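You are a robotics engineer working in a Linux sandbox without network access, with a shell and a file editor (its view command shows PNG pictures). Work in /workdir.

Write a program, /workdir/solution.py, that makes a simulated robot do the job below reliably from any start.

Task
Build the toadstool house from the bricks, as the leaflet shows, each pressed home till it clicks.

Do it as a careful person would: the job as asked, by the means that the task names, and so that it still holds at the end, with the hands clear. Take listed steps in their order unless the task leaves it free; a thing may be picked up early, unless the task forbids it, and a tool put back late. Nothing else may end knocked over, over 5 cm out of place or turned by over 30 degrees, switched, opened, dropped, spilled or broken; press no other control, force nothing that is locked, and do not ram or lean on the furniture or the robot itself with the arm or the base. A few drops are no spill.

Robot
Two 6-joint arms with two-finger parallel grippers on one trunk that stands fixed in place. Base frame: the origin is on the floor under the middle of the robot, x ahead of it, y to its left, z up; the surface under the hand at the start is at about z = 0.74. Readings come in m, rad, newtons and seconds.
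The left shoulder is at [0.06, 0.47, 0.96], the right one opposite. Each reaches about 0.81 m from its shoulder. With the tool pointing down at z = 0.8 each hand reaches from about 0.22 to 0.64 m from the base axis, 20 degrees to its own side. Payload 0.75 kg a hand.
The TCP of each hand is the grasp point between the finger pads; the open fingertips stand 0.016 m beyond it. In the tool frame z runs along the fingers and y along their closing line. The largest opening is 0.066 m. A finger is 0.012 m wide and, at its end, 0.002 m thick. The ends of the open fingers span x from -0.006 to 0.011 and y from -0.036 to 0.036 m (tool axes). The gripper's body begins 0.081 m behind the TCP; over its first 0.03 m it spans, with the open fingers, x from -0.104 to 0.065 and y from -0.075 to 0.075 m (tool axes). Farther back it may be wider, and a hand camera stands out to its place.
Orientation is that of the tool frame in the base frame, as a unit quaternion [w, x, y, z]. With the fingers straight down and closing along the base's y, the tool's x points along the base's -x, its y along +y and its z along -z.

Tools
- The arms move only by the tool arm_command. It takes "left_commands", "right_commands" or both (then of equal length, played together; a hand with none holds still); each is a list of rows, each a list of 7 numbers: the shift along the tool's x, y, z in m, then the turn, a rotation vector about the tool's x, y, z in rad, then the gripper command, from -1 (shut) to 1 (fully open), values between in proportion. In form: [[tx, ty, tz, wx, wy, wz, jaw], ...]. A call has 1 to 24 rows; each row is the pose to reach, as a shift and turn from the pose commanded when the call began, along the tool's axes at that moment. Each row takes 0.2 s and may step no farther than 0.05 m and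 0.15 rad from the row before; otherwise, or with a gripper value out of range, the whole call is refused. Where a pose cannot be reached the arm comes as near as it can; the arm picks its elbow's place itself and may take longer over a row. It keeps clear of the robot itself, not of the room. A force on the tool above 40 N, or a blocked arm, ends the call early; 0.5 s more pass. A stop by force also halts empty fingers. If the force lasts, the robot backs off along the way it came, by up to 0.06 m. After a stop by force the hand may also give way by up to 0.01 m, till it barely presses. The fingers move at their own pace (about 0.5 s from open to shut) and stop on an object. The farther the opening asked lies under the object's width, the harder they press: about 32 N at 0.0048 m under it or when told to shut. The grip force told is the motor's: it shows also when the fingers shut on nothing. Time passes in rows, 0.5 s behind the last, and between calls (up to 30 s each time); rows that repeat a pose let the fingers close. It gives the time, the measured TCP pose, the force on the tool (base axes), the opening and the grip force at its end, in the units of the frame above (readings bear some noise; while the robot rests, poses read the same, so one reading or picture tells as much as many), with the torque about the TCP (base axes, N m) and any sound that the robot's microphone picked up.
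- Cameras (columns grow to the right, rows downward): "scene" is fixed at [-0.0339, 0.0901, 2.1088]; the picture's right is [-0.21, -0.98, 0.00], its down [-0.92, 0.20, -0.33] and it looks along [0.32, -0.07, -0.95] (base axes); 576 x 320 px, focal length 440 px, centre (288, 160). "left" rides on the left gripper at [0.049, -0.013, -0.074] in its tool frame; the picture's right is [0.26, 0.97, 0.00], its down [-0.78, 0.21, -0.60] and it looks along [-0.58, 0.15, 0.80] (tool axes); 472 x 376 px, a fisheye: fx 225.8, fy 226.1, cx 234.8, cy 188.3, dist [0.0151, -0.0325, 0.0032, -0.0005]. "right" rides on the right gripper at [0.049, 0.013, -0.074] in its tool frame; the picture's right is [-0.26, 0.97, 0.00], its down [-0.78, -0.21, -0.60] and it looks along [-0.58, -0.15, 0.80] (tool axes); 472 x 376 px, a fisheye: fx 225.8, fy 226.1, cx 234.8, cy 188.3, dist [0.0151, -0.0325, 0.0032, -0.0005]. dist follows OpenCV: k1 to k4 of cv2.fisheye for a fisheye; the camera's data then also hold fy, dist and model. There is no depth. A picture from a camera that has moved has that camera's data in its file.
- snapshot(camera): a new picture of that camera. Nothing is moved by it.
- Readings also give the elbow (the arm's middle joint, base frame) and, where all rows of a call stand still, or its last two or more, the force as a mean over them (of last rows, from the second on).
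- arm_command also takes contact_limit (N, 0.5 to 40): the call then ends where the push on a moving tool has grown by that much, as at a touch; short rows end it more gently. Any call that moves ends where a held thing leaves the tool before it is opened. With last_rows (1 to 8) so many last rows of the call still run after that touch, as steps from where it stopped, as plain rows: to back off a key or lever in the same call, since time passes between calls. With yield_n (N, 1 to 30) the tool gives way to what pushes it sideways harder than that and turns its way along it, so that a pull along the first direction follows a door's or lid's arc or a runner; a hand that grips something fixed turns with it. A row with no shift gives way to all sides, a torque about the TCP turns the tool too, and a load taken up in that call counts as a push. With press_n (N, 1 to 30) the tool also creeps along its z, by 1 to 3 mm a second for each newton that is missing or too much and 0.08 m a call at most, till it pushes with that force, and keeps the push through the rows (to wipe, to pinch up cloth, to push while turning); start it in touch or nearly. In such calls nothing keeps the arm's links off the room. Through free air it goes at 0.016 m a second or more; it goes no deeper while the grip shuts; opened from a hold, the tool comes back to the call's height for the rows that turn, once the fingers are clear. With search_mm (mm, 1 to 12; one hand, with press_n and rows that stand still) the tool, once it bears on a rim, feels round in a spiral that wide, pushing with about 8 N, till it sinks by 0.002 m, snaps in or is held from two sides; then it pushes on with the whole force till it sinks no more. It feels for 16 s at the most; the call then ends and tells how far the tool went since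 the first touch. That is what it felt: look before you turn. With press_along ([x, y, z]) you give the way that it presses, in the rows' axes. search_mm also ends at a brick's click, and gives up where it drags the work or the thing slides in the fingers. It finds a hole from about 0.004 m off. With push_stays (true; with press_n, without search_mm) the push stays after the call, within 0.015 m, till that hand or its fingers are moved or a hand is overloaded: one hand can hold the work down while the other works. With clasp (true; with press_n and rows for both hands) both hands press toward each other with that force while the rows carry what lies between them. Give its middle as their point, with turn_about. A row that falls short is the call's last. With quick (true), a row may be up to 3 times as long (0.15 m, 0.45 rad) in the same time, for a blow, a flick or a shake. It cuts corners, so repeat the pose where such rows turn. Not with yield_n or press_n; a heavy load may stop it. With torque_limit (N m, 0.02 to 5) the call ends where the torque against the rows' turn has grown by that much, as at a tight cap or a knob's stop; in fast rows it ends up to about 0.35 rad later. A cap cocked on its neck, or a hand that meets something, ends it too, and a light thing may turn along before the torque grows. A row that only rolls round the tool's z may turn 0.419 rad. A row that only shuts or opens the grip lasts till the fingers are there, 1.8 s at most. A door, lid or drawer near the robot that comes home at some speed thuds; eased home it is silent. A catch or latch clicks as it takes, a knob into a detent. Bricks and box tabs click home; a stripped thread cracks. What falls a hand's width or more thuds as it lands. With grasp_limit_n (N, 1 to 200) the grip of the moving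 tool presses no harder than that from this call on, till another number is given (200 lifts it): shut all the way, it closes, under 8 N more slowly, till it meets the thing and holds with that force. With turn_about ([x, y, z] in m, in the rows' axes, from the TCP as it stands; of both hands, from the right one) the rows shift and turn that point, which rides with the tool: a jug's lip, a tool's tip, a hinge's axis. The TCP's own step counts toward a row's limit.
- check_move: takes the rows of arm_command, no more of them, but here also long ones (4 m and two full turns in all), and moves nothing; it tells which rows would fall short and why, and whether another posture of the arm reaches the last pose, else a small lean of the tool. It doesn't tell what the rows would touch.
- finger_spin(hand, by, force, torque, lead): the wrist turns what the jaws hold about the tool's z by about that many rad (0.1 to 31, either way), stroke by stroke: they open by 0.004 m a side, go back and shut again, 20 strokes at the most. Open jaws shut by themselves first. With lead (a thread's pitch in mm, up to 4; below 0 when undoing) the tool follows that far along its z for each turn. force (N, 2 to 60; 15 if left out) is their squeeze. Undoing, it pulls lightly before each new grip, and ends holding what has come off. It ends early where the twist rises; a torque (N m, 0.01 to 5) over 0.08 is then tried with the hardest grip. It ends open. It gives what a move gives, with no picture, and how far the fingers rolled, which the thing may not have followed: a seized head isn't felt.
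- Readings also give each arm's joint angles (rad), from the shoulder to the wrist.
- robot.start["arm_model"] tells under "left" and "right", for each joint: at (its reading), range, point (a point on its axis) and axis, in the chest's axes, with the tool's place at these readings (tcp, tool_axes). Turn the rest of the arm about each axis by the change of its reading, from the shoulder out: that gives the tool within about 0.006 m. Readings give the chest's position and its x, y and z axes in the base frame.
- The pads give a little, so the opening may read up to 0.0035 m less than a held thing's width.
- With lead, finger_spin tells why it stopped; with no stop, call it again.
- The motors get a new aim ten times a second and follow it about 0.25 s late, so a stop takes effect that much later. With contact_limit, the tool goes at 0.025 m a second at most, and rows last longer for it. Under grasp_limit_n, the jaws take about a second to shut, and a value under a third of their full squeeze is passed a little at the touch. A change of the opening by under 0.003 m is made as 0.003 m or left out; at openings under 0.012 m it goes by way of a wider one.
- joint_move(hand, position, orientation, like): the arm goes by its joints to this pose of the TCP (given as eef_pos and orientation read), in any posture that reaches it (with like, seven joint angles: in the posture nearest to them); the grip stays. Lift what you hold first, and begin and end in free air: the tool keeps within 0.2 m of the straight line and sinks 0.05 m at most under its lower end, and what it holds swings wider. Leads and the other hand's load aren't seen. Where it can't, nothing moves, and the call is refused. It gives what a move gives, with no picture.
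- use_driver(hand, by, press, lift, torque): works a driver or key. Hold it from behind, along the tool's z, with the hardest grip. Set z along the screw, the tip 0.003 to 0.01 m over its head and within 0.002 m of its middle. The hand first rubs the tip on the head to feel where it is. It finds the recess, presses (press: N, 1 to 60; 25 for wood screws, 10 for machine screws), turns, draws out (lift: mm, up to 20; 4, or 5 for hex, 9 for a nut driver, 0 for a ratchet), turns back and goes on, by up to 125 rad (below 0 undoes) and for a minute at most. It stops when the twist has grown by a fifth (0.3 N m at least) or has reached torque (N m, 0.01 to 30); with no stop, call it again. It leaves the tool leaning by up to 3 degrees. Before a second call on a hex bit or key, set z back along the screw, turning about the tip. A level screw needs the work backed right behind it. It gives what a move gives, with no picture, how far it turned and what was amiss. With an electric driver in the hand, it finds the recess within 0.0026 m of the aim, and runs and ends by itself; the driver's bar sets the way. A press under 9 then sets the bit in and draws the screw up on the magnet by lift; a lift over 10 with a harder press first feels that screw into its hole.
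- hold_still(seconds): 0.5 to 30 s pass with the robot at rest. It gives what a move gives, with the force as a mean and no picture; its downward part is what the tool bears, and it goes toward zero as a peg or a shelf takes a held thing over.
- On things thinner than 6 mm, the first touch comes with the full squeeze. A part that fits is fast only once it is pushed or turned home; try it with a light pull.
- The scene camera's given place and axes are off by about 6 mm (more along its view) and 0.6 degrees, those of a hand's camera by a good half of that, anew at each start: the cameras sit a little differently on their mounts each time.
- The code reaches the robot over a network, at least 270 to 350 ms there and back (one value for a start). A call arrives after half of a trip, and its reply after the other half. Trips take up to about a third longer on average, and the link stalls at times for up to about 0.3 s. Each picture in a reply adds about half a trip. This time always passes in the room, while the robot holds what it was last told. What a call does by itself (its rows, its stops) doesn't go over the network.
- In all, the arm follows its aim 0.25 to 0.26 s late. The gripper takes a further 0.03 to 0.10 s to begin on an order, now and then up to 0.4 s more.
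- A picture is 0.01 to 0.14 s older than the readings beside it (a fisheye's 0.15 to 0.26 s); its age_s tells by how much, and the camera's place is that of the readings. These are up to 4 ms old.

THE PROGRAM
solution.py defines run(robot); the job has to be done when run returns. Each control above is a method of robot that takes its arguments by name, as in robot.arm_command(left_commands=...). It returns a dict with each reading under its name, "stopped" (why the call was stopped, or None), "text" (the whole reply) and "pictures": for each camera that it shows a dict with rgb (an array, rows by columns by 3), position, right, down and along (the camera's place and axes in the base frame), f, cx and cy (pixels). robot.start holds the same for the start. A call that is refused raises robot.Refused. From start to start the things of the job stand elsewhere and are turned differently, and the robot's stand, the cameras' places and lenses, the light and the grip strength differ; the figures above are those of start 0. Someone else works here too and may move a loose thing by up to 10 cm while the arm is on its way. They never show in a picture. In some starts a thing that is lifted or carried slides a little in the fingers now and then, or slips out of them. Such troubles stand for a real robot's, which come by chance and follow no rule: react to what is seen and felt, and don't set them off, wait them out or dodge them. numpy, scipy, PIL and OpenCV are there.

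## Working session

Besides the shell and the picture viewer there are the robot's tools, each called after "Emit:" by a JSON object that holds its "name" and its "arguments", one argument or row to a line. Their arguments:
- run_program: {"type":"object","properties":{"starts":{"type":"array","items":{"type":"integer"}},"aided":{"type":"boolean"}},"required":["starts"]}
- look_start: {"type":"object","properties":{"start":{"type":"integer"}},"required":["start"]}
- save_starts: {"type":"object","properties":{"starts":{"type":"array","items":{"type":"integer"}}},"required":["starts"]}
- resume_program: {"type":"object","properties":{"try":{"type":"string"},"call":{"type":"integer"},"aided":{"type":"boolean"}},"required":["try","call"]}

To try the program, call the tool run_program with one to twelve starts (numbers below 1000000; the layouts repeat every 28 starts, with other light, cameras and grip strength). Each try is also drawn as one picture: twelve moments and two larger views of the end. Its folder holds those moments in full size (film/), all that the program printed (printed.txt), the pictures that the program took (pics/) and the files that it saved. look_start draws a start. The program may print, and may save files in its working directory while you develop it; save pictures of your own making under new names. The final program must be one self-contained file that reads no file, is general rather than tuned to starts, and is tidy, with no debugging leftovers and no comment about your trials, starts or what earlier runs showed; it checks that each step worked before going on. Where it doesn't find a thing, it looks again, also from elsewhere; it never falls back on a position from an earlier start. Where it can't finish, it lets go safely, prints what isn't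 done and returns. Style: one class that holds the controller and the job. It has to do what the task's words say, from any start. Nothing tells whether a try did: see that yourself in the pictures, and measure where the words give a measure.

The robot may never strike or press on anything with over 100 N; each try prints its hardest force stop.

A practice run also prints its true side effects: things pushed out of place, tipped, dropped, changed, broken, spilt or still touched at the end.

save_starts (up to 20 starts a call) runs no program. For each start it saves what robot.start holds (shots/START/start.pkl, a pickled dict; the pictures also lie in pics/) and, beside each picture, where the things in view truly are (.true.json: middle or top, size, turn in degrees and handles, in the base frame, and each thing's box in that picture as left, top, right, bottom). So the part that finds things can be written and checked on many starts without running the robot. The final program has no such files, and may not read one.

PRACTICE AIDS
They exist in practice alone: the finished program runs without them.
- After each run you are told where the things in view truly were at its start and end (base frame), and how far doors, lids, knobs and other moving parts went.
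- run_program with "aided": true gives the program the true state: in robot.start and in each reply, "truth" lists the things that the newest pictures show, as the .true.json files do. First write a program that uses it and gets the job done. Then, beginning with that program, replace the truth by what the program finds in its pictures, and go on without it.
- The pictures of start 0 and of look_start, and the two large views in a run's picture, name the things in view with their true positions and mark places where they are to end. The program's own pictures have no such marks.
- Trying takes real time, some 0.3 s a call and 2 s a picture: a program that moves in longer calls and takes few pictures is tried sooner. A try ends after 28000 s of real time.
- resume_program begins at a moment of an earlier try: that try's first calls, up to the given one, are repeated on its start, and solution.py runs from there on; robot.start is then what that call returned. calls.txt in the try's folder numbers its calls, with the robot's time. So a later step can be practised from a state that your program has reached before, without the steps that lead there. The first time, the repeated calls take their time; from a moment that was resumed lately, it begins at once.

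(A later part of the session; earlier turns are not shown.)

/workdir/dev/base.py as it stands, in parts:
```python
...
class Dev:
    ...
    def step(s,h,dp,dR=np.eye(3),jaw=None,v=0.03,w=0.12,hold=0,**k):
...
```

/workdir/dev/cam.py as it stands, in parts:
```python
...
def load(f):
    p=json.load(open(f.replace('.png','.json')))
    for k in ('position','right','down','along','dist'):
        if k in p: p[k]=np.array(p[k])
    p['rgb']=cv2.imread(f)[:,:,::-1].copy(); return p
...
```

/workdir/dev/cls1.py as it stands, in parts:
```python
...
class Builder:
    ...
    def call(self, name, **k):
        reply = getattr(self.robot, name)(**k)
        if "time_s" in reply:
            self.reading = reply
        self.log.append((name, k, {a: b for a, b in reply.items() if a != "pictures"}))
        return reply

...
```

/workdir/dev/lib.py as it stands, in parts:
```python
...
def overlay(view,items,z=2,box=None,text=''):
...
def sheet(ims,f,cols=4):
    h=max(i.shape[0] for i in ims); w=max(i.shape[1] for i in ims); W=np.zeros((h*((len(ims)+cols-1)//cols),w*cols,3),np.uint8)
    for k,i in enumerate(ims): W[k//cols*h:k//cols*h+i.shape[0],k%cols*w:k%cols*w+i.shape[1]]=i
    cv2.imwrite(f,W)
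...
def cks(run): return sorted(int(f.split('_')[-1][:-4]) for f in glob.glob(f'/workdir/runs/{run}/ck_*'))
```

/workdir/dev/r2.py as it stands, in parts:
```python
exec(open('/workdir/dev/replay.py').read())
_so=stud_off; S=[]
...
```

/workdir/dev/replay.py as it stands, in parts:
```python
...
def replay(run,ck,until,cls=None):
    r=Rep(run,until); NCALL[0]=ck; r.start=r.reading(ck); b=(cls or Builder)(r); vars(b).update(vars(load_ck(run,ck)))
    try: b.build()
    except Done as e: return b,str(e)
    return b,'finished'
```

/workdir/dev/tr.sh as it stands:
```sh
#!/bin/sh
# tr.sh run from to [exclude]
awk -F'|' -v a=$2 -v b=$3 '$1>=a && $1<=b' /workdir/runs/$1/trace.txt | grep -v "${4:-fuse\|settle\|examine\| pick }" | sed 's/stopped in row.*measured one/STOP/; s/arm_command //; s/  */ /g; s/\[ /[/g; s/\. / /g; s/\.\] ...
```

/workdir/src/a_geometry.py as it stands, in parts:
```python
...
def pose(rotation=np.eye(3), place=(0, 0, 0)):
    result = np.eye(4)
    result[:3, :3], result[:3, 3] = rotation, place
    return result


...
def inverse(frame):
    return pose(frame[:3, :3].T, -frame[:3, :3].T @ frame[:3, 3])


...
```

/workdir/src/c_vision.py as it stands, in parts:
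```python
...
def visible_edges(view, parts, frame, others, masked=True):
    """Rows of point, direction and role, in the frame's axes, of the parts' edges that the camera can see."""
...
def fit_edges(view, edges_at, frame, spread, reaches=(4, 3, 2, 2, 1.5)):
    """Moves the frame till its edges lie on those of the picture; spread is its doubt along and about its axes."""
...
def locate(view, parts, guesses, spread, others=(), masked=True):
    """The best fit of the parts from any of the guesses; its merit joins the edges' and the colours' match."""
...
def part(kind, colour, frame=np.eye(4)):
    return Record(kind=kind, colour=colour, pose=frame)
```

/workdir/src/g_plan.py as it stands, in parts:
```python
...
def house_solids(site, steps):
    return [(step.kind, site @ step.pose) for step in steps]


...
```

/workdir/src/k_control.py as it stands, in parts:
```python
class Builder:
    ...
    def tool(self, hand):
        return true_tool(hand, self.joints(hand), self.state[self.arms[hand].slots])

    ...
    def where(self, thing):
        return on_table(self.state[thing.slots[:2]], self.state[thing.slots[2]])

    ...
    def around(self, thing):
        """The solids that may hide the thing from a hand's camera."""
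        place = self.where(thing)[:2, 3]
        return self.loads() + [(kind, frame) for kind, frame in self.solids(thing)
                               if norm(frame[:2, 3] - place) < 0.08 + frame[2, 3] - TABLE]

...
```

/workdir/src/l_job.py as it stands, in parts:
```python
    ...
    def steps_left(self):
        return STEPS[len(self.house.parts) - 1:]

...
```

View /tmp/m1.png

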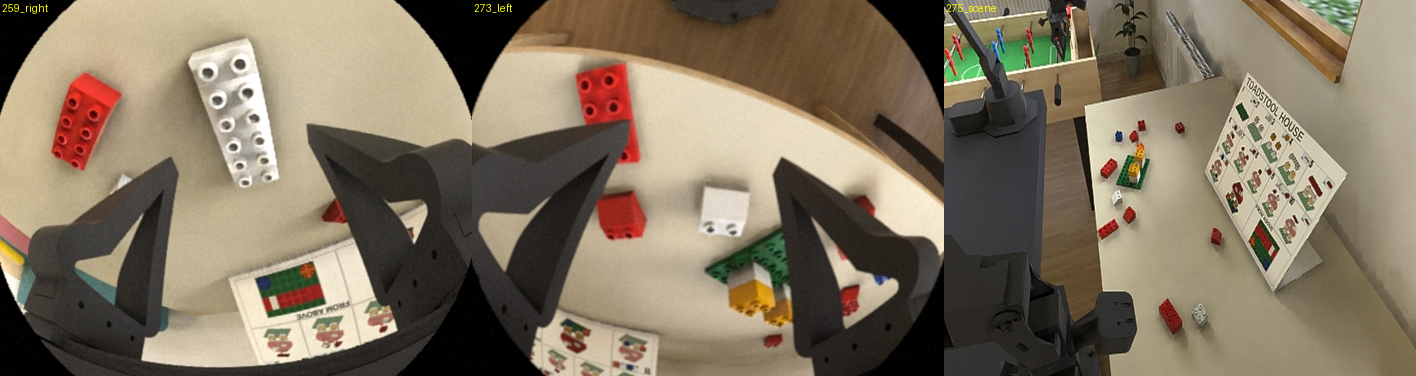

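View /tmp/m.png

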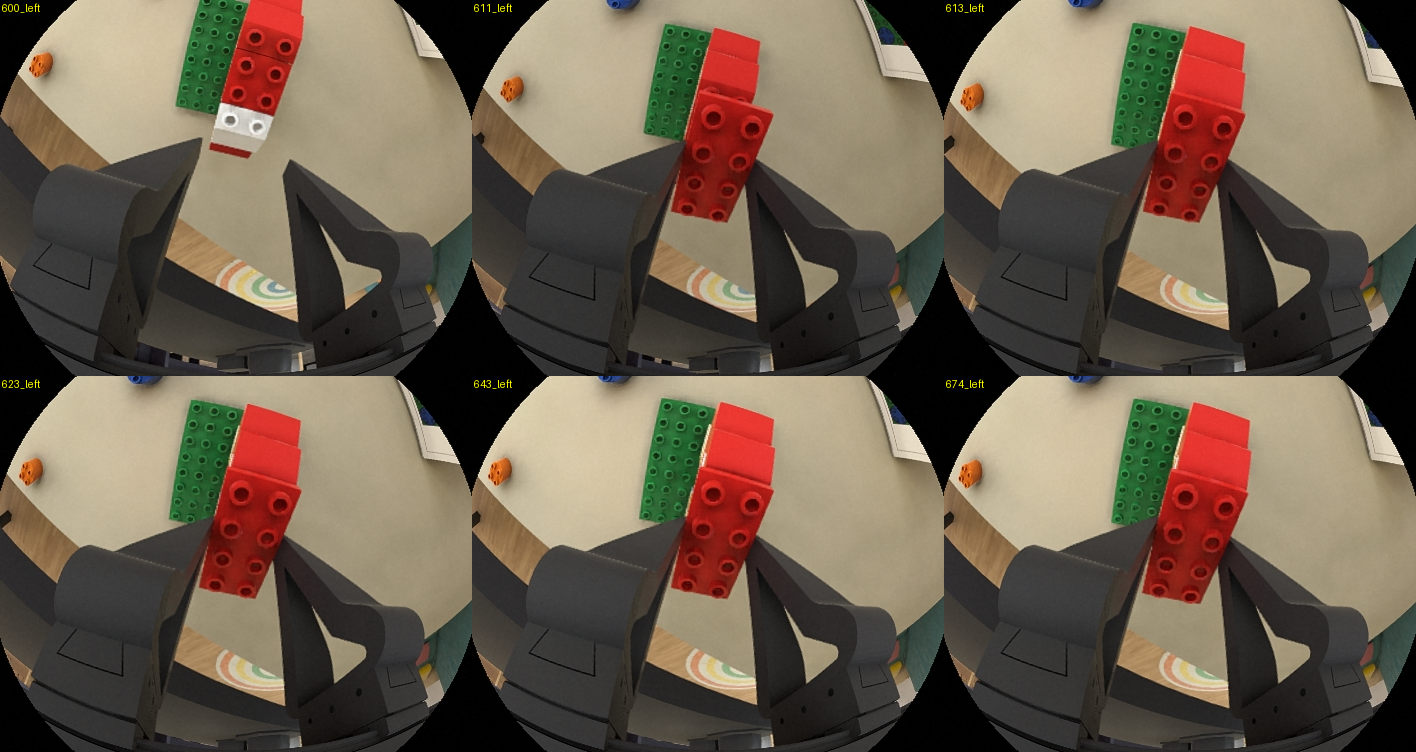

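```bash
cd /workdir; W=120 dev/tr.sh 033_start51 618 1320 'settle\| pick \|examine\|fuse\|press\|raised' | grep -v "held \[-*0 -*0 -*0 " | awk '/TRY/{printf "%s %s %s %s %s %s %s %s; ",$1,$4,$5,$6,$7,$8,$9,"\n"; next} {print}' | cut -c1-110 | head -120
```

```text
620| [1.8 -3.6 39.4 -12.5 -0.6 2 
; 630| [-4.9 4.6 37.8 -13.7 0.5 -3 
; 645| [-4.3 1.4 78.2 -0.1 -0.1 -3 
; 659| [0.4 7.4 80.7 -0.1 -3.8 3.2] 
; 660| ** None pop, pop
665| [-4.9 17 78.6 -3.9 -0.5 1.3] 
; 670| MISHAP the brick doesn't go onto its studs 
675| put [-0.4 0.8 3.7 0.1 0.1 0.1]
681| forget green base
686| MAP [('gbase', [455, 133]), ('bround', [476, 265]), ('oround', [295, 330]), ('rflat', [474, 333])] missin
691| gripped 30.700000000000003
696| held [-0 0.1 0.1 0 -0 0 ] match 0.73 0.74 0.73 tilted by [-0.1 -0.1 -0.2 -0.2 0.2 -0.1]
699| [-1.8 2.4 46.9 -5.7 -0.3 0.4] 
; 700| ** None click
708| [-0.8 1.8 45.2 -5.6 -0.1 -2.2] 
; 714| [-6.6 2.1 43.3 -10.3 1.7 -0.1] 
; 723| [-3.6 9.1 43.1 -11.5 2.7 -1.8] 
; 732| [-9.7 -0 40.3 -12.9 5.5 -2.8] 
; 750| [-0 -1 40.4 -4 -1.1 -1.6] 
; 757| held [0 0 -0.8 0 -0 -0.2] match 0.59 0.75 0.76 tilted by [-0.1 -0 -0.1 -0 0.4 -0.1]
762| [-4.2 11.8 41.7 -4.9 2.2 0.9] 
; 767| CLIPPED time_s: 1288.6
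769| CLIPPED time_s: 1291.2
771| held [0 0 -2.7 0 -0 -0.1] match 0.21 0.71 0.74 tilted by [-0.1 -0.2 -0.2 -0.6 0.6 -0.1]
771| sunk [0.8 -0.1 4 0.6 0.2 0.1]
775| [-1.5 0.1 38.5 -9.7 3.4 -1.3] 
; 780| CLIPPED time_s: 1306.5
783| held [0.2 -0.1 -1.3 -0 -0 -0.1] match 0.49 0.74 0.75 tilted by [-0.1 -0.2 -0.2 -0.4 0.4 -0.2]
788| [2.7 0.3 40.8 -11 2.6 -5.1] 
; 794| CLIPPED time_s: 1325.1
801| [-6.1 3.7 40.2 -11.2 1.8 -1.2] 
; 808| MISHAP the brick doesn't go onto its studs 
813| put [0.4 0.4 4.2 -0.1 0 0.2]
824| gripped 30.700000000000003
829| held [0.6 0.1 0.2 -0 -0 -0 ] match 0.77 0.77 0.78 tilted by [-0 -0 -0.1 -0.3 0.1 -0 ]
833| [-3.8 2.5 42.6 -4.8 0.3 0.8] 
; 839| [-1.9 -5.4 38.8 -7.3 1.2 0.5] 
; 846| [-6.5 2.9 40.6 -13 1.9 1.2] 
; 851| held [0.1 -0.1 -0.6 0 -0 -0.3] match 0.66 0.73 0.74 tilted by [-0 -0 -0 -0.1 0.2 0 ]
860| [-2 4.6 43.7 -2.9 0.7 -0.1] 
; 872| [-8 6.6 40.8 -0.4 1.4 -1.7] 
; 877| held [-0 0.1 -0.3 0 -0 -0.1] match 0.63 0.73 0.73 tilted by [-0.1 -0.1 -0.1 0.1 0.8 -0.2]
880| [2.1 2 41.8 -6.7 1.7 1 
; 884| CLIPPED time_s: 1462.3
886| ** STOP None
889| held [-0 0 -0.6 0 -0 0.1] match 0.64 0.74 0.74 tilted by [-0.1 -0.1 -0.2 -0.2 0.5 -0.2]
893| [-5.6 10.3 40.5 -10.9 1.7 -1.1] 
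; 907| [-5.7 -4.3 39.3 -5.7 0.4 2.5] 
; 911| CLIPPED time_s: 1500.2
927| [5.5 4.5 41.3 -9.2 -5.6 1.7] 
; 939| [-8.2 1.5 39.4 -12.7 -1.1 0.7] 
; 946| MISHAP the brick doesn't go onto its studs 
950| put [-1.4 0.8 0 0.3 0.3 -0.1]
960| gripped 30.700000000000003
964| held [-0.3 0.1 0.1 0 -0 0.1] match 0.74 0.75 0.77 tilted by [-0.1 -0.1 -0.2 -0.3 0.2 -0.1]
973| [-3.6 -3.6 41.2 -5.4 -1.2 -0.1] 
; 982| [-2.1 -1 37.8 -10.9 -0.7 -1.3] 
; 988| [3.2 2.6 33.4 -11.4 0.8 -1.3] 
; 995| held [0.1 -0 -0.9 0 -0 -0.2] match 0.59 0.71 0.74 tilted by [-0 -0 -0.1 0 0.2 -0 ]
1000| [1.7 10.9 38.5 -5.6 3.4 0.3] 
; 1012| [-5.2 3.5 39.3 -8.9 5.3 -1.5] 
; 1022| [-0.4 -5.1 39.9 -18.2 3.4 -2.6] 
; 1046| [-4.9 3.1 38.1 7.7 0.3 -1.3] 
; 1051| CLIPPED time_s: 1697.5
1053| CLIPPED time_s: 1700.1
1055| held [-0.1 0.2 -2.5 0 -0 -0.1] match 0.17 0.72 0.73 tilted by [-0.1 -0.1 -0.1 -0.1 0.6 -0.1]
1055| sunk [-0.3 0.9 3.6 -0.3 -0.4 -0.3]
1066| [-10.3 -1.7 33.7 7.8 2.3 -4.4] 
; 1073| held [0.1 -0 -1.8 0 -0 -0.1] match 0.34 0.71 0.75 tilted by [-0.2 -0.1 -0.1 -0 1.1 -0.2]
1073| sunk [0.2 1.6 3.7 -0.6 -0.7 -0.4]
1075| MISHAP the brick has shifted in the fingers 
1079| put [-0.6 0.1 4 -0 0.2 0.4]
1090| gripped 30.700000000000003
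1094| held [-0.1 0.2 0.1 0 -0 -0.2] match 0.75 0.75 0.75 tilted by [-0 -0 -0 -0.1 0.2 -0 ]
1104| [-2 2.7 36.8 4 1.7 -0.4] 
; 1110| [-0.9 -10.8 35.4 -5.4 3.6 -1.3] 
; 1115| held [0.1 -0.2 -0.5 0 -0 -0.2] match 0.69 0.75 0.76 tilted by [-0 -0 -0 0.2 0.5 -0.1]
1118| [-0.2 -3.3 38.9 -5 4.6 -2.6] 
; 1127| [1.5 -2.2 39.6 -7.8 5 2.5] 
; 1135| [-6.2 -0.9 39.2 -4.8 8.5 0.6] 
; 1147| held [0.1 0.1 -0.5 0 -0 -0 ] match 0.59 0.67 0.69 tilted by [-0.2 -0.3 -0.5 -0.4 1.2 -0.2]
1150| [0.3 2.8 42.9 -3.4 -2.7 3.5] 
; 1160| [-6.6 2.1 41.4 -9.3 1 -0.8] 
; 1175| [-5.3 -0.3 42.9 -3.2 1.8 0.1] 
; 1195| [2.9 2 39.6 -1.9 0.4 0.6] 
; 1210| [-8.3 2.4 42.6 -4.9 -1.2 3.4] 
; 1217| MISHAP the brick doesn't go onto its studs 
1221| put [1.4 0.1 1 0.1 -0.1 -0.1]
1231| gripped 30.700000000000003
1235| held [-0 0.2 0.3 0 -0 -0 ] match 0.75 0.75 0.74 tilted by [-0 -0.1 -0.1 -0 0.3 -0.1]
1242| [2.3 -0.6 41.9 -2.9 1.1 -0.7] 
; 1250| [-2.3 -0.5 40.5 -8 2.4 0.7] 
; 1265| [7.5 5.8 34.5 10.7 -2 0.5] 
; 1270| held [0 -0.1 -0.4 0 0 -0.2] match 0.70 0.76 0.75 tilted by [0 0 0.1 0.5 0.2 -0 ]
1272| [-1.3 -0.9 34.3 6.6 0.7 0.4] 
; 1276| CLIPPED time_s: 2024.6
1278| ** STOP None
1281| held [0 0.1 -0.4 0 -0 0 ] match 0.63 0.77 0.77 tilted by [-0.2 -0.1 -0.3 -0.1 0.9 -0.2]
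1284| [-7.1 0.9 35.4 5 -0.4 -1.8] 
; 1288| CLIPPED time_s: 2041.3
1290| CLIPPED time_s: 2043.9
1292| held [0 -0 -2.3 0 -0 -0 ] match 0.25 0.71 0.73 tilted by [-0.1 -0.1 -0.2 -0.2 0.8 -0.2]
1292| sunk [0.2 0.9 3.5 -0.3 -0.3 -0.5]
1297| [3.1 -0.3 32.5 9.3 0.7 -5.8] 
; 1301| CLIPPED time_s: 2059.3
1303| CLIPPED time_s: 2061.9
1306| held [0.2 -0.1 -1.5 0 -0 -0.2] match 0.46 0.76 0.78 tilted by [-0.1 -0 -0.1 0.3 0.6 -0.2]
1306| MISHAP the brick has shifted in the fingers 
1306| FINAL 13 
1310| put [-0.6 0.6 4 0.2 0 0 ]
```

```bash
cd /workdir; export OMP_NUM_THREADS=1 OPENBLAS_NUM_THREADS=1
cat > dev/ov.py <<'E'
"""ov.py run ck call... : overlays at the sightings"""
exec(open('/workdir/dev/replay.py').read())
run,ck=sys.argv[1],int(sys.argv[2]); calls=[int(c) for c in sys.argv[3:]]; ims=[]; Z=int(os.environ.get('Z',4)); BOX=eval(os.environ.get('BOX','(130,0,330,240)'))
class B(Builder):
    def track(s,view,thing):
        r=super().track(view,thing)
        if NCALL[0] in calls and thing is s.house:
            it=[(thing.parts,s.where(thing),s.around(thing))]
            for h,a in s.arms.items():
                if a.load: it.append((a.load.parts,s.tool(h)@a.load.held,(),False))
            ims.append(overlay(view,it,Z,BOX,str(NCALL[0])))
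        return r
print(replay(run,ck,max(calls),B)[1]); sheet(ims,'/tmp/m.png',min(len(ims),3))
E
python dev/ov.py 033_start51 524 544 555 557; grep mount runs/033_start51/trace.txt; grep -o '"middle": [^]]*]' shots/23/pics/*scene.true.json | head -3; python dev/tries.py bad 033 | head -40
```

```text
end
5| mount [ 3.3 -5.5 -4.8 -0.  -0.   0. ]
10| mount [ 0.6  0.2  2.   0.   0.  -0. ]
33 195 4 yellow 2x2 0 n 6 [-0.4 -0.2] -> [-0.5  0.3  0.1  0.1 -0.1] [14, 16, 24] [3.9, 3.8, 3.7] None 
33 204 4 yellow 2x2 1 n 4 [-0.3 -0.2] -> [-0.2  0.1  0.7  0.2 -0.5] [13, 16, 21] [3.6, 3.5, 3.5] None 
33 265 6 red 2x4 0 n 2 [-0.4  0.1] -> [ 0.  -1.  -0.1 -0.1  0.1] [10, 16, 22] [4.4, 4.2, 4.1] None 
33 476 13 red slope 0 n 6 [0.2 0.2] -> [-0.5 -0.5 -0.1  0.2  0.2] [15, 15, 20] [3.9, 3.8, 3.3] None 
33 523 14 white slope T n 1 [-0.  -0.9] -> [-0.6 -1.1 -0.6  0.1  0.2] [9] [0.0] None 
33 554 15 red flat 0 n 4 [-0.5  0.1] -> [-0.5  0.4  0.4 -0.   0. ] [12, 16, 24] [3.8, 3.5, 3.4] None 
38 144 2 white 2x2 0 n 7 [-0.4  0.2] -> [-0.7 -0.4  0.   0.3  0. ] [12, 16, 21] [4.1, 3.9, 3.8] None 
38 258 6 red 2x4 0 n 2 [ 0.1 -0.2] -> [ 0.4 -0.3  0.1 -0.1 -0.1] [9, 17, 21] [4.1, 4.0, 3.9] None 
38 340 8 white 2x2 0 n 3 [-0.1  0.3] -> [ 0.4 -0.5 -0.4 -0.1 -0.2] [14, 22, 23] [4.2, 4.1, 4.0] None 
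38 449 12 red 2x2 0 n 2 [-0.2 -0.2] -> [-0.4  0.2  0.2  0.  -0.3] [14, 16, 18] [3.7, 3.4, 3.3] None 
38 461 12 red 2x2 1 n 7 [-0.3  0.3] -> [-0.7  0.7 -0.1 -0.2 -0.4] [12, 19, 23] [3.6, 3.5, 3.4] None 
38 542 14 white slope 0 n 11 [-0.9  0.6] -> [-1.3  0.2  0.   0.2 -0.1] [10, 16, 23] [4.2, 4.2, 4.2] None 
38 550 14 white slope 1 n 3 [-0.3  0.2] -> [-0.6  0.4  0.3  0.3 -0.1] [15, 19, 20] [4.5, 4.4, 4.3] None 
38 594 15 red flat 0 n 9 [-0.6 -0.1] -> [-1.   0.2  0.2 -0.  -0.1] [13, 18, 21] [4.0, 4.0, 3.8] None 
38 607 15 red flat 1 n 8 [-0.1 -0.6] -> [-0.7 -0.3 -0.3 -0.2 -0.1] [9, 18, 19] [4.1, 4.0, 4.0] None 
41 68 1 white 2x2 0 n 2 [-0.3  0.2] -> [-0.2 -0.8 -0.3  0.1  0.1] [9, 15, 22] [4.0, 3.8, 3.5] None 
41 129 3 yellow 2x2 0 n 11 [ 1.  -0.8] -> [-0.1 -1.4 -0.4  0.4 -0.1] [12, 18, 19] [3.9, 3.8, 3.6] None 
43 145 3 yellow 2x2 0 n 2 [-0.2  0.3] -> [-0.2 -0.6 -0.1  0.2  0.1] [13, 17, 25] [4.0, 3.8, 3.7] None 
43 151 3 yellow 2x2 1 n 1 [ 0.3 -0. ] -> [-0.4  0.8  0.6  0.5 -0.2] [11, 18, 18] [3.8, 3.7, 3.6] None 
43 382 10 red slope 0 n 4 [-0.5 -0.1] -> [ 0.6 -1.2 -0.1  0.1  0. ] [10, 18, 21] [3.7, 3.6, 3.5] None 
43 393 10 red slope 1 n 6 [-0.1  0.2] -> [ 0.3 -1.   0.4  0.3 -0.3] [9, 21, 17] [3.7, 3.5, 3.4] None 
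43 549 15 red flat 0 n 2 [-0.3 -0. ] -> [-0.6  0.9  0.3 -0.1 -0.1] [13, 14, 21] [4.2, 4.0, 3.8] None 
43 556 15 red flat 1 n 2 [ 0.2 -0.3] -> [-0.2 -0.4  0.1  0.  -0.3] [11, 17, 19] [4.2, 3.9, 3.8] None 
44 212 4 yellow 2x2 0 n 10 [-0.1 -0.7] -> [-0.5 -0.2  0.3  0.2 -0.1] [10, 22, 24] [3.8, 3.6, 3.6] None 
44 340 8 white 2x2 0 n 8 [-0.4  0.1] -> [ 0.2 -0.5 -0.2 -0.2 -0.5] [16, 19, 31] [4.7, 4.8, 4.7] None 
44 434 11 red slope 0 n 6 [ 0.2 -0.4] -> [-0.3 -0.8 -0.   0.2 -0.2] [11, 18, 27, 26, 31] [2.6, 2.6, 2.5, 2.5, 2.7] None 
44 472 12 red 2x2 0 n 4 [-0.2 -0.3] -> [-0.6  0.1 -0.1 -0.1 -0.2] [14, 19, 24] [3.7, 3.4, 3.3] None 
48 176 2 white 2x2 0 n 2 [-0.5 -0.1] -> [-0.4  0.8  0.7  0.1 -0.1] [10, 15, 18] [3.9, 3.9, 3.8] None 
48 186 2 white 2x2 1 n 5 [-0.4 -0. ] -> [-0.4 -0.6  0.2  0.2 -0.3] [9, 11, 19] [3.9, 3.6, 3.4] None 
48 252 4 yellow 2x2 0 n 3 [ 0.1 -0.5] -> [-0.5 -0.4  0.1  0.2  0.2] [9, 17, 24] [3.5, 3.4, 3.3] None 
48 269 4 yellow 2x2 1 n 11 [-0.8  0.1] -> [-0.2  1.2  0.1  0.5  0.5] [10, 16, 23] [3.5, 3.4, 3.3] None 
48 725 15 red flat 0 n 2 [-0.2 -0.2] -> [-0.4  0.3 -0.3  0.2  0. ] [11, 14, 18] [3.5, 3.3, 2.8] None 
50 286 4 yellow 2x2 0 n 2 [ 0.4 -0.1] -> [-0.6  1.   0.1  0.7  0.1] [12, 17, 21] [4.0, 3.8, 3.7] None 
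50 362 6 red 2x4 0 n 11 [ 1.4 -0.9] -> [ 0.3 -1.1  0.   1.4  0.1] [9, 17, 21] [4.0, 3.8, 3.0] None 
50 408 7 red 2x4 0 n 3 [-0.4  0.2] -> [-0.3  0.5  0.2 -0.1  0.2] [11, 15, 18] [4.2, 4.1, 4.0] None 
50 513 10 red slope 0 n 2 [-0.2  0.1] -> [ 0.7 -0.5 -0.2 -0.2 -0.1] [16, 24, 17] [3.3, 3.3, 2.9] None 
50 696 16 orange round 0 n 3 [-0.3 -0.1] -> [-0.1  0.4 -0.2 -0.9 -0.3] [13, 19, 23, 1] [2.1, -0.8, -1.0, -0.6] None 
50 713 16 orange round T n 3 [-0.8 -0.3] -> [-0.4  0.7 -0.1 -0.4  0.1] [9, 26] [-1.3, -1.8] None 
51 321 8 white 2x2 0 n 2 [-0.1 -0.2] -> [ 0.2 -0.1 -0.2  0.2  0.1] [10, 17, 22] [3.5, 3.4, 3.4] None 
51 420 12 red 2x2 0 n 5 [-0.  -0.3] -> [-0.3 -0.1 -0.5  0.1 -0.1] [13, 16, 20] [3.8, 3.7, 3.6] None 
```

View /tmp/m.png

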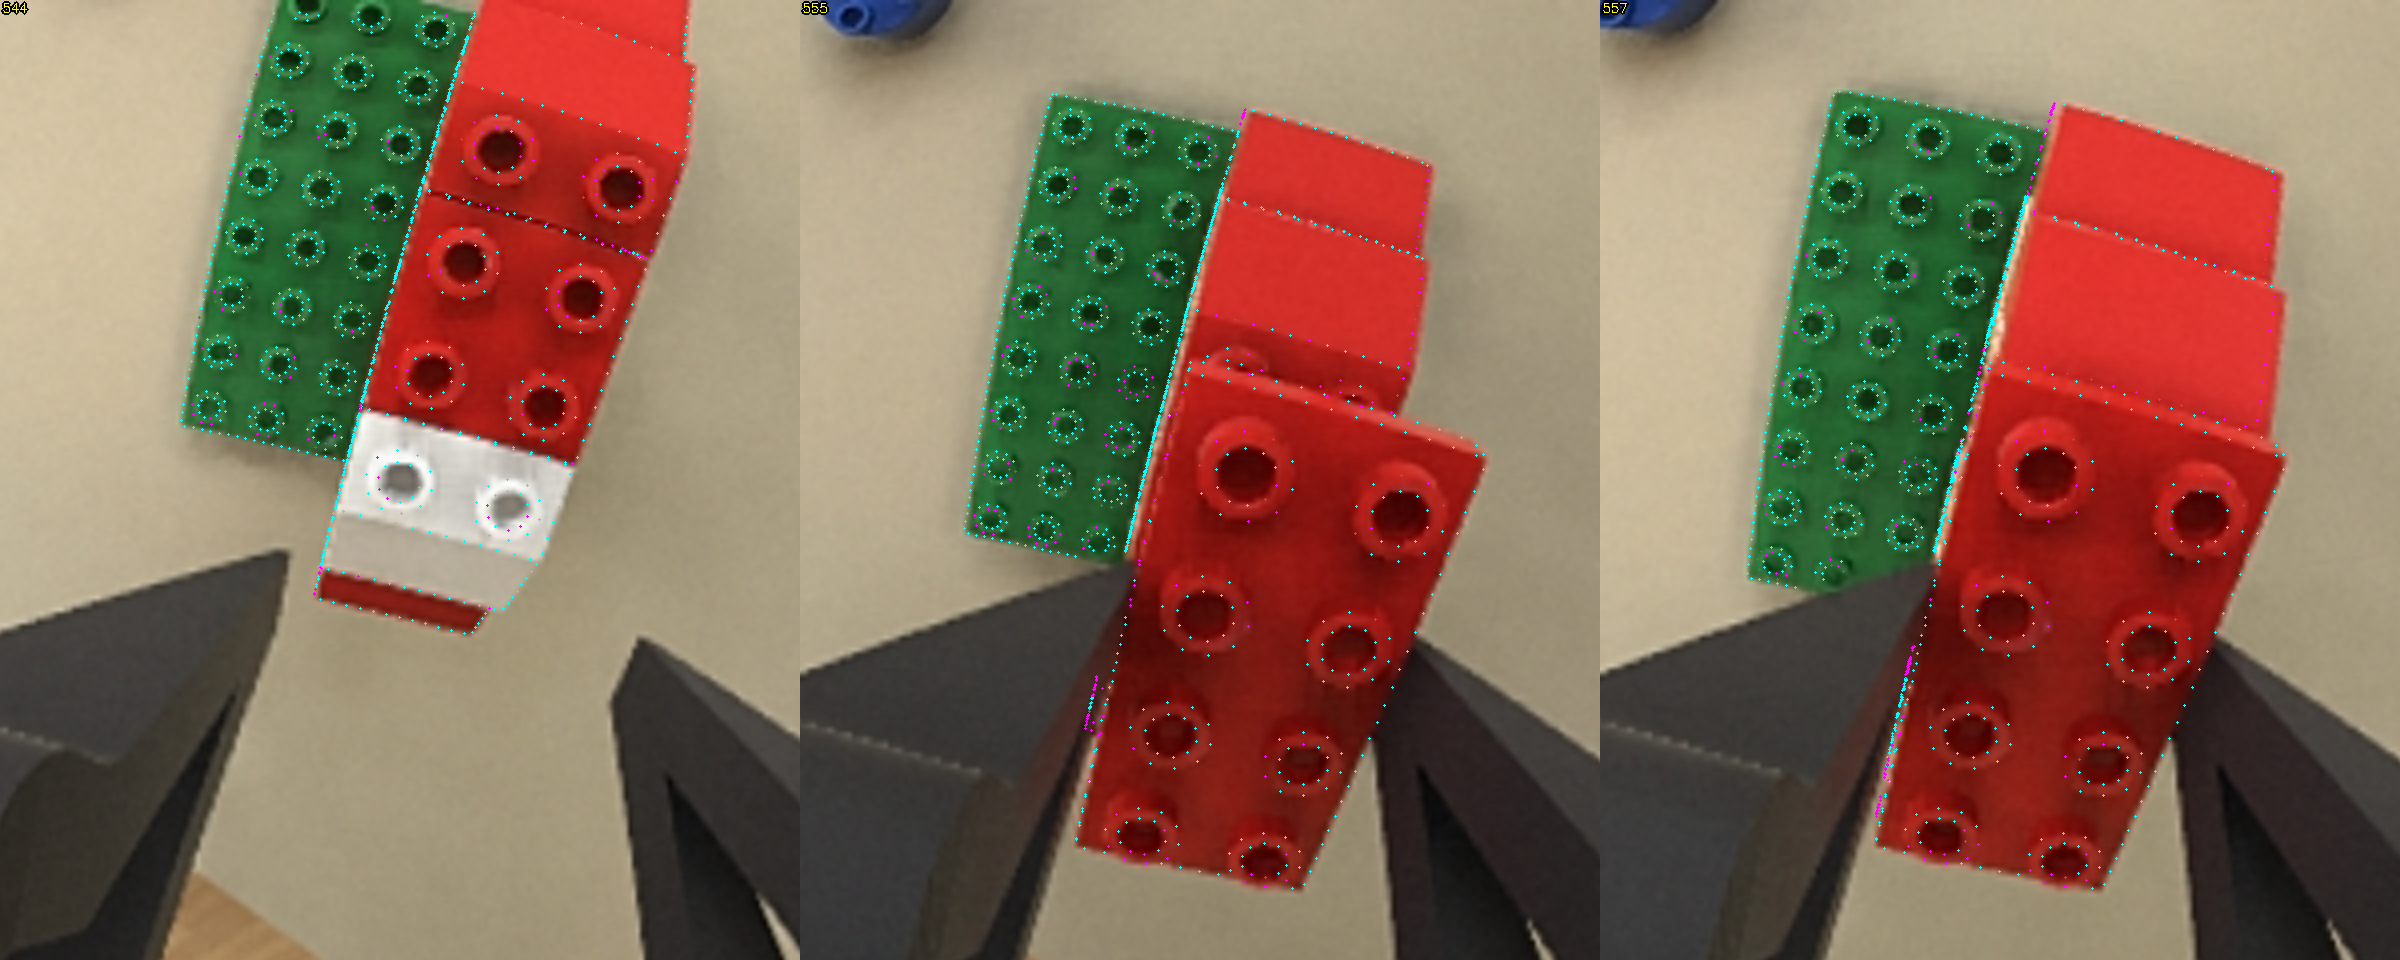

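```bash
cd /workdir; export OMP_NUM_THREADS=1 OPENBLAS_NUM_THREADS=1
head -c 500 shots/23/pics/*scene*.true.json; echo
cat > dev/r3.py <<'E'
exec(open('/workdir/dev/replay.py').read())
run,ck,until=sys.argv[1],int(sys.argv[2]),int(sys.argv[3])
class B(Builder):
    def track(s,view,thing):
        r=super().track(view,thing)
        if thing is s.house and r and any(a.load for a in s.arms.values()):
            H=s.where(thing); step=s.steps_left()[0]; S=H@step.pose
            zt=step.pose[2,3]-2*BRICK_H-0.001
            top=[Record(kind=p.kind,colour=p.colour,pose=inverse(step.pose)@p.pose) for p in thing.parts if p.pose[2,3]>zt]
            f=locate(view,top,[S],[0.002,0.002,0.0002,0.001,0.001,0.01],s.around(thing))
            print(NCALL[0],(gap(inverse(S)@f.pose,np.eye(4))*U*10).round().astype(int),'%.2f'%f.match,f.count)
        return r
print(replay(run,ck,until,B)[1])
E
python dev/r3.py 033_start51 544 720
```

```text
{"time_s": 0.0, "things": [{"name": "green base plate", "centre": [0.505, -0.055, 0.745], "size": [0.128, 0.096, 0.011], "yaw": 10.0, "tilt": 0, "foot_top_z": [0.74, 0.751], "box": [330, 120, 357, 159]}, {"name": "white two-by-two brick", "centre": [0.299, 0.144, 0.752], "size": [0.032, 0.032, 0.023], "yaw": 13.0, "tilt": 0, "foot_top_z": [0.74, 0.763], "box": [274, 192, 285, 205]}, {"name": "white two-by-two brick", "centre": [0.331, -0.116, 0.752], "size": [0.032, 0.032, 0.023], "yaw": 66.0, "
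555 [-1 -1  0  0  0 -1] 0.73 287
557 [-1 -2  0  0  0 -1] 0.63 281
566 [0 2 0 0 0 5] 0.63 269
575 [ 0  0  0  0  0 -2] 0.69 275
581 [0 0 0 0 0 0] 0.69 278
584 [1 3 0 0 0 8] 0.56 285
586 [-1 -3  0  0  0  1] 0.59 266
598 [0 0 0 0 0 1] 0.60 268
616 [ 0 -1  0  0  0  2] 0.69 298
618 [0 1 0 0 0 0] 0.62 271
627 [1 3 0 0 0 2] 0.66 278
637 [0 2 0 0 0 1] 0.73 291
640 [ 0 -1  0  0  0  2] 0.60 293
642 [ 0 -3  0  0  0  2] 0.61 257
650 [ 0 -1  0  0  0  2] 0.56 275
664 [ 0 -2  0  0  0  0] 0.58 278
670 [-1  3  0  0  0  0] 0.57 218
With 14 of 17 bricks built in: the brick doesn't go onto its studs
672 [-1  3  0  0  0  1] 0.50 263
696 [0 0 0 0 0 0] 0.60 273
698 [ 0 -2  0  0  0  0] 0.58 270
704 [1 0 0 0 0 4] 0.65 278
713 [-1 -2  0  0  0 -1] 0.62 291
719 [0 0 0 0 0 1] 0.72 289
end
```

```bash
cd /workdir; export OMP_NUM_THREADS=1 OPENBLAS_NUM_THREADS=1
W=130 dev/tr.sh 033_start51 400 544 'settle\| pick \|examine\|fuse\|raised\|held\|gripped\|untracked'; python dev/tries.py all 033 | grep flat | grep -v "^51"; python dev/tries.py all 032 | grep flat;  python dev/tries.py all 031 | grep flat
```

```text
404| seat [0 -0 0.2 0 0 0 ] match 0.65 col 1.00 n 126
404| STEP 12 red 2x2 701.7 clicks 11 
420| TRY 7 [-2.9 -0.6 37.6 -5.1 1.4 -1.1] [-8.3, 7.1, 6.6]
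421| press 13 [-3.5 -1.8 37.2 -5.7 1.5 -1.2] [-1.2, 1.8, 15.7]
422| press 19 [-3.8 -0.5 36 -5.1 1.3 -0.8] [-0.9, 1.8, 20.2]
429| TRY 7 [-5.1 0.6 31.4 -4.3 1.2 -0.8] [-2.1, 2.9, 10.4]
430| press 13 [-6 1 30.7 -4.2 1.4 -0.9] [0.1, -0.6, 16.3]
431| press 19 [-7.3 0.7 29.2 -3.7 1.6 -0.8] [3.7, -3.5, 24.1]
445| TRY 7 [1 2.8 31.4 0.5 -0.4 -1.3] [-6.0, 5.7, 7.7]
446| press 13 [-0.7 3.9 30.1 -0.3 0.6 -0.8] [3.8, -4.3, 20.0]
447| press 19 [-0.6 3.5 31.3 -0.2 0.6 -0.8] [-3.3, 1.5, 21.2]
448| press 25 [-0.8 3.3 30.4 0.3 -1.6 -1.4] [2.1, -1.9, 27.9]
449| press 29 [-1.4 4.3 29.8 0.4 -0.2 -2.3] [1.8, -2.5, 30.5]
450| press 32 [-1 3 28.8 0.4 -0.2 -2.3] [1.7, -2.0, 32.0]
451| press 34 [-0.6 3.5 22.9 0.9 -0.1 -2.4] [2.7, -1.9, 34.8]
459| TRY 7 [1.1 9.6 24.1 2.9 -1.5 -0.5] [-6.1, 5.4, 5.5]
460| ** None click
460| press 13 [3.6 3.5 -8.5 0.8 -1.9 -0.7] [-4.2, 5.0, 11.4]
465| seat [0 -0 0.3 0 0 0 ] match 0.65 col 1.00 n 173
465| STEP 13 red slope 789.8 clicks 12 
465| BRING red slope [550.3 -195 ] right 0.0 0.0 [300 -8] 0.26
474| put [-0.1 -0.9 -2.8 -0.3 0.1 0.2]
480| forget red slope
484| MAP [('rslope', [302, -102]), ('wslope', [465, 536]), ('rflat', [474, 332]), ('bround', [476, 264]), ('oround', [295, 330]), 
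484| BRING red slope [302.3 -101.9] right 0.0 0.0 [300 -8] 0.15
492| put [0.1 0.1 -0.7 -0.1 -0.1 -0.3]
510| TRY 7 [1.1 -9.1 36.4 0.3 1.4 3.1] [-7.0, 4.9, 6.6]
511| press 13 [2.1 -9.4 35.3 1.4 1.4 3 ] [-6.4, 5.3, 13.3]
512| press 19 [1.7 -7.9 35 2 1.6 2.9] [-2.2, 1.0, 19.2]
517| TRY 7 [-4 2.8 22 11.8 5.2 2.8] [-7.3, 5.7, 6.4]
518| press 13 [-2.2 6.3 -2.9 13.1 5.5 2.6] [-0.1, 0.9, 13.5]
519| ** None click
519| press 19 [-2.3 5.2 -7.4 11.8 5.6 2.8] [-1.7, 2.1, 20.8]
524| seat [0 -0 0 0 0 -0] match 0.71 col 1.00 n 126
524| STEP 14 white slope 907.1 clicks 13 
538| TRY 7 [-2.2 5.3 33.3 -4 -0.4 -1.2] [-6.7, 7.1, 6.1]
539| ** None click
539| press 13 [-4.4 3.6 3.9 -5.9 -0.7 -1.1] [1.3, -1.7, 13.8]
544| seat [0 -0 0.3 0 0 -0 ] match 0.84 col 0.91 n 126
544| STEP 15 red flat 946.3 clicks 14 
33 554 15 red flat 0 n 4 [-0.5  0.1] -> [-0.5  0.4  0.4 -0.   0. ] [12, 16, 24] [3.8, 3.5, 3.4] None 
33 560 15 red flat 1 n 1 [-0.3 -0.1] -> [-0.7  0.6 -0.1  0.2 -0.1] [15, 23, 20, 31] [3.4, 3.4, -0.0, -0.9] 3 
38 594 15 red flat 0 n 9 [-0.6 -0.1] -> [-1.   0.2  0.2 -0.  -0.1] [13, 18, 21] [4.0, 4.0, 3.8] None 
38 607 15 red flat 1 n 8 [-0.1 -0.6] -> [-0.7 -0.3 -0.3 -0.2 -0.1] [9, 18, 19] [4.1, 4.0, 4.0] None 
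38 623 15 red flat 2 n 11 [-0.1  0.1] -> [-0.2  0.5  0.  -0.1  0.1] [9, 14, 20, 23] [3.2, 2.9, 2.5, -0.2] 3 
41 499 15 red flat 0 n 11 [ 1.1 -0.8] -> [-0.2  0.6  0.2  0.3  0.1] [11, 13, 21, 23] [4.3, 2.6, 2.4, -0.6] 3 
43 549 15 red flat 0 n 2 [-0.3 -0. ] -> [-0.6  0.9  0.3 -0.1 -0.1] [13, 14, 21] [4.2, 4.0, 3.8] None 
43 556 15 red flat 1 n 2 [ 0.2 -0.3] -> [-0.2 -0.4  0.1  0.  -0.3] [11, 17, 19] [4.2, 3.9, 3.8] None 
43 564 15 red flat 2 n 3 [ 0.  -0.2] -> [-0.1  0.1 -0.1  0.1 -0.1] [12, 15, 17, 25] [3.2, 2.8, -0.2, -0.4] 3 
44 567 15 red flat 0 n 2 [ 0.2 -0.2] -> [ 0.1 -0.2 -0.1  0.1  0.1] [13, 17, 22, 26] [4.3, 4.2, 0.2, 0.2] 3 
48 725 15 red flat 0 n 2 [-0.2 -0.2] -> [-0.4  0.3 -0.3  0.2  0. ] [11, 14, 18] [3.5, 3.3, 2.8] None 
48 746 15 red flat T n 5 [-0.4 -0.7] -> [-0.7  0.5 -0.1  0.3 -0. ] [8, 20, 21, 24, 34] [1.5, 1.4, 1.3, 0.9, -1.4] 4 
50 670 15 red flat 0 n 1 [0. 0.] -> [-0.3  0.2 -0.4 -0.6  0. ] [13, 16, 21, 21, 31, 1] [2.9, 2.6, 2.2, -0.5, -0.6, -0.3] 5 
53 567 15 red flat 0 n 1 [0.1 0.1] -> [ 0.1 -0.1 -0.3  0.3  0.1] [13, 15, 21] [4.1, 3.9, 2.8] None 
53 583 15 red flat 1 n 9 [0.2 0.5] -> [-0.7 -1.4 -1.2  1.1  0.2] [10, 20, 21, 27, 29] [0.5, 0.2, 0.1, -1.2, -1.3] 4 
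55 566 15 red flat 0 n 11 [-0.5  0.6] -> [ 0.   1.   0.6  0.2 -0. ] [11, 21, 20, 32] [2.6, 2.4, 1.6, -1.1] 3 
56 563 15 red flat 0 n 11 [0.8 0.3] -> [-0.3  0.   0.   0.3  0.1] [10, 15, 19] [3.9, 3.7, 3.5] None 
56 569 15 red flat 1 n 1 [0.1 0.4] -> [ 0.5  0.1 -0.2 -0.  -0.1] [10, 20, 21, 26] [1.9, 1.9, 1.8, -0.7] 3 
28 540 15 red flat 0 n 3 [-0.3 -0.2] -> [-0.1  0.3  0.  -0.   0.2] [12, 16, 18, 29] [2.9, 2.7, 1.4, -0.2] 3 
30 565 15 red flat 0 n 11 [-0.8 -0.4] -> [-0.3  0.9  0.1 -0.5  0. ] [14, 20, 26] [4.2, 4.0, 3.6] None 
30 575 15 red flat 1 n 5 [-0.4 -0.1] -> [-0.1  0.3 -0.2 -0.1 -0.1] [12, 17, 19, 25, 29, 1] [3.3, 2.9, 1.2, 0.1, -0.1, 0.0] 5 
31 520 15 red flat 0 n 5 [-0.1  0.3] -> [ 0.7 -0.  -0.1 -0.2  0.2] [9, 17, 19] [3.7, 3.3, 2.9] None 
31 532 15 red flat 1 n 5 [ 0.1 -0.6] -> [-0.4 -0.   0.1  0.1 -0.1] [7, 16, 19, 26] [1.1, 0.8, 0.7, -2.1] 3 
34 535 15 red flat 0 n 10 [-0.  -0.5] -> [-0.6  0.8  0.2  0.2 -0.1] [10, 17, 23] [3.0, 2.8, -0.3] 2 
36 622 15 red flat 0 n 2 [0.2 0.3] -> [0.1 0.5 0.2 0.2 0. ] [12, 16, 19] [3.2, 2.9, 2.8] None 
36 640 15 red flat T n 1 [-0.5 -0.4] -> [-0.6 -0.2 -0.3 -0.1  0. ] [8, 17, 20, 26] [2.3, 2.2, 1.7, -0.6] 3 
39 589 15 red flat 0 n 7 [-0.3  0.2] -> [-0.3  0.6 -0.2  0.3 -0.4] [12, 15, 18] [4.5, 4.5, 4.3] None 
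39 597 15 red flat 1 n 3 [-0.5  0. ] -> [-0.2  0.5 -0.8 -0.2 -0.5] [10, 17, 18, 22, 31, 33] [4.1, 2.7, 2.3, -0.1, -0.1, -0.8] 5 
41 535 15 red flat 0 n 3 [-0.4  0. ] -> [ 0.3  0.3  0.3  0.2 -0.3] [11, 17, 22, 25] [3.6, 2.8, 2.3, -0.1] 3 
45 530 15 red flat 0 n 3 [ 0.3 -0.2] -> [-0.3  0.1 -0.5 -0.2  0.1] [14, 17, 18, 23, 32] [3.0, 2.7, 1.2, -0.5, -4.4] 4 
47 516 15 red flat 0 n 2 [ 0.1 -0.1] -> [-0.1 -0.1  0.4  0.2 -0.1] [10, 21, 19, 29] [3.2, 2.6, 0.8, -0.6] 3 
52 589 15 red flat 0 n 6 [-0.1 -0.1] -> [-0.1 -0.2 -0.1  0.2 -0.1] [9, 16, 20, 24] [3.1, 2.7, 2.3, -0.4] 3 
54 523 15 red flat 0 n 2 [ 0.1 -0.1] -> [ 0.2  0.   0.1 -0.  -0.1] [10, 19, 19] [3.7, 2.9, 2.9] None 
54 544 15 red flat T n 2 [0.6 0.1] -> [ 0.3  0.6  0.  -0.1  0.1] [17, 23, 20] [0.9, -0.0, -1.4] 2 
1 545 15 red flat 0 n 7 [-0.4 -0.2] -> [ 0.5  0.4  0.4  0.1 -0. ] [13, 17, 19] [4.3, 3.8, 3.9] None 
1 552 15 red flat 1 n 2 [-0.   0.2] -> [-0.1 -1.1 -0.1  0.2  0.1] [9, 16, 18, 23, 26, 26] [3.3, 2.8, 2.6, -0.1, -1.2, -9.3] 5 
10 619 15 red flat 0 n 2 [0.1 0.3] -> [ 0.2  0.5 -0.1  0.1 -0.1] [9, 16, 18] [3.7, 3.5, 3.2] None 
10 640 15 red flat T n 2 [-0.2  0.5] -> [-0.5  1.1  0.2  0.1 -0. ] [11, 18, 20, 26] [1.9, 1.8, 1.7, -1.1] 3 
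15 661 15 red flat 0 n 3 [-0.4 -0.2] -> [-0.8  0.7  0.1  0.1  0.3] [13, 21, 26] [4.2, 4.0, 4.0] None 
15 672 15 red flat 1 n 6 [-0.1 -0.4] -> [-0.6 -0.2 -0.4  0.2  0.3] [12, 22, 22] [4.0, 3.9, 4.0] None 
15 685 15 red flat 2 n 8 [0.  0.6] -> [-0.2  0.3 -0.7 -0.   0.3] [8, 15, 19, 24, 29] [3.0, 2.6, 2.3, -0.3, -0.5] 4 
16 720 15 red flat 0 n 8 [-0.1  0.2] -> [ 0.   0.4  0.1 -0.  -0.1] [11, 16, 22] [3.4, 3.4, 3.1] None 
16 730 15 red flat 1 n 1 [0.2 0.1] -> [-0.2 -0.3 -0.4  0.1  0.2] [9, 17, 20, 34] [1.3, 0.8, -1.5, -1.7] 3 
29 550 15 red flat 0 n 4 [-0.3  0.1] -> [ 0.4 -0.1 -0.1  0.2  0.1] [11, 16, 19, 26] [3.7, 3.1, 2.6, 0.1] 3 
32 635 15 red flat 0 n 9 [0.1 0. ] -> [ 0.4  0.4 -0.1  0.4 -0.1] [13, 18, 19, 27] [3.4, 3.1, 2.6, -0.2] 3 
35 545 15 red flat 0 n 2 [-0.  -0.2] -> [-0.1  0.4 -0.2  0.3 -0. ] [14, 15, 20, 30] [3.5, 3.0, 2.2, -0.1] 3 
37 649 15 red flat 0 n 10 [-0.2 -0.1] -> [-0.4  0.1  0.3 -0.1  0.1] [11, 23, 18, 25] [3.4, 2.5, 2.4, -1.1] 3 
40 588 15 red flat 0 n 10 [ 0.1 -0.1] -> [-0.1  0.  -0.4 -0.2  0.1] [11, 14, 19] [3.3, 2.9, 2.6] None 
40 598 15 red flat 1 n 1 [-0.2  0.3] -> [-0.5 -0.2 -1.4  0.3  0.2] [6, 17, 21, 26] [0.6, 0.3, -0.4, -3.0] None 
40 614 15 red flat T n 2 [0.4 0.1] -> [ 0.3  0.2 -0.3  0.   0. ] [7, 17] [0.5, 0.4] 1 
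42 588 15 red flat 0 n 4 [ 0.  -0.5] -> [-0.4  0.  -0.   0.1  0. ] [11, 14, 22, 24] [3.1, 2.6, 2.5, -0.2] 3 
46 585 15 red flat 0 n 4 [-0.4  0.1] -> [ 0.4  0.3  0.1  0.2 -0.1] [10, 16, 23] [3.5, 3.3, 3.0] None 
46 605 15 red flat 1 n 11 [0.  0.7] -> [ 0.6 -0.8 -0.1  0.3 -0.1] [11, 17, 21, 23] [0.6, 0.6, 0.4, -2.0] 3 
49 570 15 red flat 0 n 7 [ 0.3 -0. ] -> [-0.  -0.2  0.  -0.8  0.1] [10, 18, 21, 22, 32] [3.2, 2.5, 2.3, 0.2, -0.4] 4 
```

```bash
cd /workdir; export OMP_NUM_THREADS=1 OPENBLAS_NUM_THREADS=1
cat > dev/r4.py <<'E'
exec(open('/workdir/dev/replay.py').read())
class B(Builder):
    def track(s,view,thing):
        r=super().track(view,thing)
        if thing is s.house and r and not any(a.load for a in s.arms.values()) and len(thing.parts)==15:
            H=s.where(thing); out=[]
            for p in thing.parts[-3:]:
                oth=house_solids(H,[q for q in thing.parts if q is not p])
                def ed(fr):
                    e=visible_edges(view,[part(p.kind,p.colour)],fr,oth); return e[e[:,6]!=EDGE]
                f=fit_edges(view,ed,H@p.pose,[0.002,0.002,0.00002,0.0001,0.0001,0.05])
                g=gap(inverse(H)@f.pose,p.pose)*U
                out.append('%s x %.2f y %.2f yaw %.1f (%.2f)'%(p.colour[0]+p.kind,g[0],g[1],g[5],f.match))
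            print(run,NCALL[0],*out,sep=' | ',flush=True)
        return r
for run in sys.argv[1:]:
    c=cks(run); replay(run,c[13],c[14],B)
E
python dev/r4.py 033_start51 033_start33 033_start38 033_start41 033_start43 033_start44 033_start50 033_start53 033_start55 033_start56
```

```text
033_start51 | 544 | r2x2 x -0.09 y 0.23 yaw -0.1 (0.81) | rslope x -0.13 y 0.49 yaw 0.1 (0.87) | wslope x -0.15 y 0.13 yaw 0.1 (0.78)
033_start33 | 518 | r2x2 x -0.23 y 0.16 yaw -0.3 (0.69) | rslope x -0.26 y 0.20 yaw -0.3 (0.76) | wslope x -0.02 y 0.19 yaw 0.1 (0.50)
033_start33 | 520 | r2x2 x -0.22 y 0.19 yaw -0.1 (0.68) | rslope x -0.25 y 0.14 yaw 0.0 (0.80) | wslope x 0.28 y -0.06 yaw -0.1 (0.44)
033_start33 | 526 | r2x2 x -0.31 y 0.12 yaw 0.0 (0.71) | rslope x -0.37 y 0.20 yaw 0.1 (0.62) | wslope x 0.23 y 0.54 yaw 0.4 (0.33)
033_start38 | 572 | r2x2 x -0.13 y 0.03 yaw -0.2 (0.85) | rslope x -0.23 y 0.07 yaw -0.2 (0.89) | wslope x 0.16 y -0.09 yaw 0.4 (0.63)
033_start41 | 476 | r2x2 x -0.07 y 0.05 yaw -0.3 (0.90) | rslope x -0.25 y 0.10 yaw 0.2 (0.92) | wslope x -0.04 y 0.10 yaw 0.4 (0.81)
033_start43 | 536 | r2x2 x -0.10 y 0.16 yaw 0.1 (0.87) | rslope x -0.24 y 0.18 yaw 0.0 (0.91) | wslope x -0.03 y 0.01 yaw 0.5 (0.54)
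033_start44 | 554 | r2x2 x -0.19 y 0.05 yaw -0.2 (0.72) | rslope x -0.26 y 0.36 yaw 0.1 (0.77) | wslope x 0.40 y 0.16 yaw -0.1 (0.39)
033_start50 | 656 | r2x2 x 0.20 y -0.12 yaw 0.2 (0.74) | rslope x -0.28 y -0.04 yaw 0.0 (0.84) | wslope x 0.11 y 0.24 yaw -0.1 (0.48)
033_start53 | 541 | r2x2 x -0.12 y 0.09 yaw -0.2 (0.81) | rslope x -0.36 y 0.12 yaw 0.0 (0.76) | wslope x 0.01 y 0.03 yaw -0.2 (0.79)
033_start55 | 543 | r2x2 x -0.21 y -0.05 yaw -0.2 (0.62) | rslope x -0.01 y 0.09 yaw 0.0 (0.73) | wslope x -0.33 y 0.01 yaw 0.5 (0.49)
033_start56 | 525 | r2x2 x -0.08 y 0.00 yaw 0.3 (0.85) | rslope x -0.29 y 0.05 yaw 0.0 (0.84) | wslope x -0.16 y 0.02 yaw -0.0 (0.85)
```

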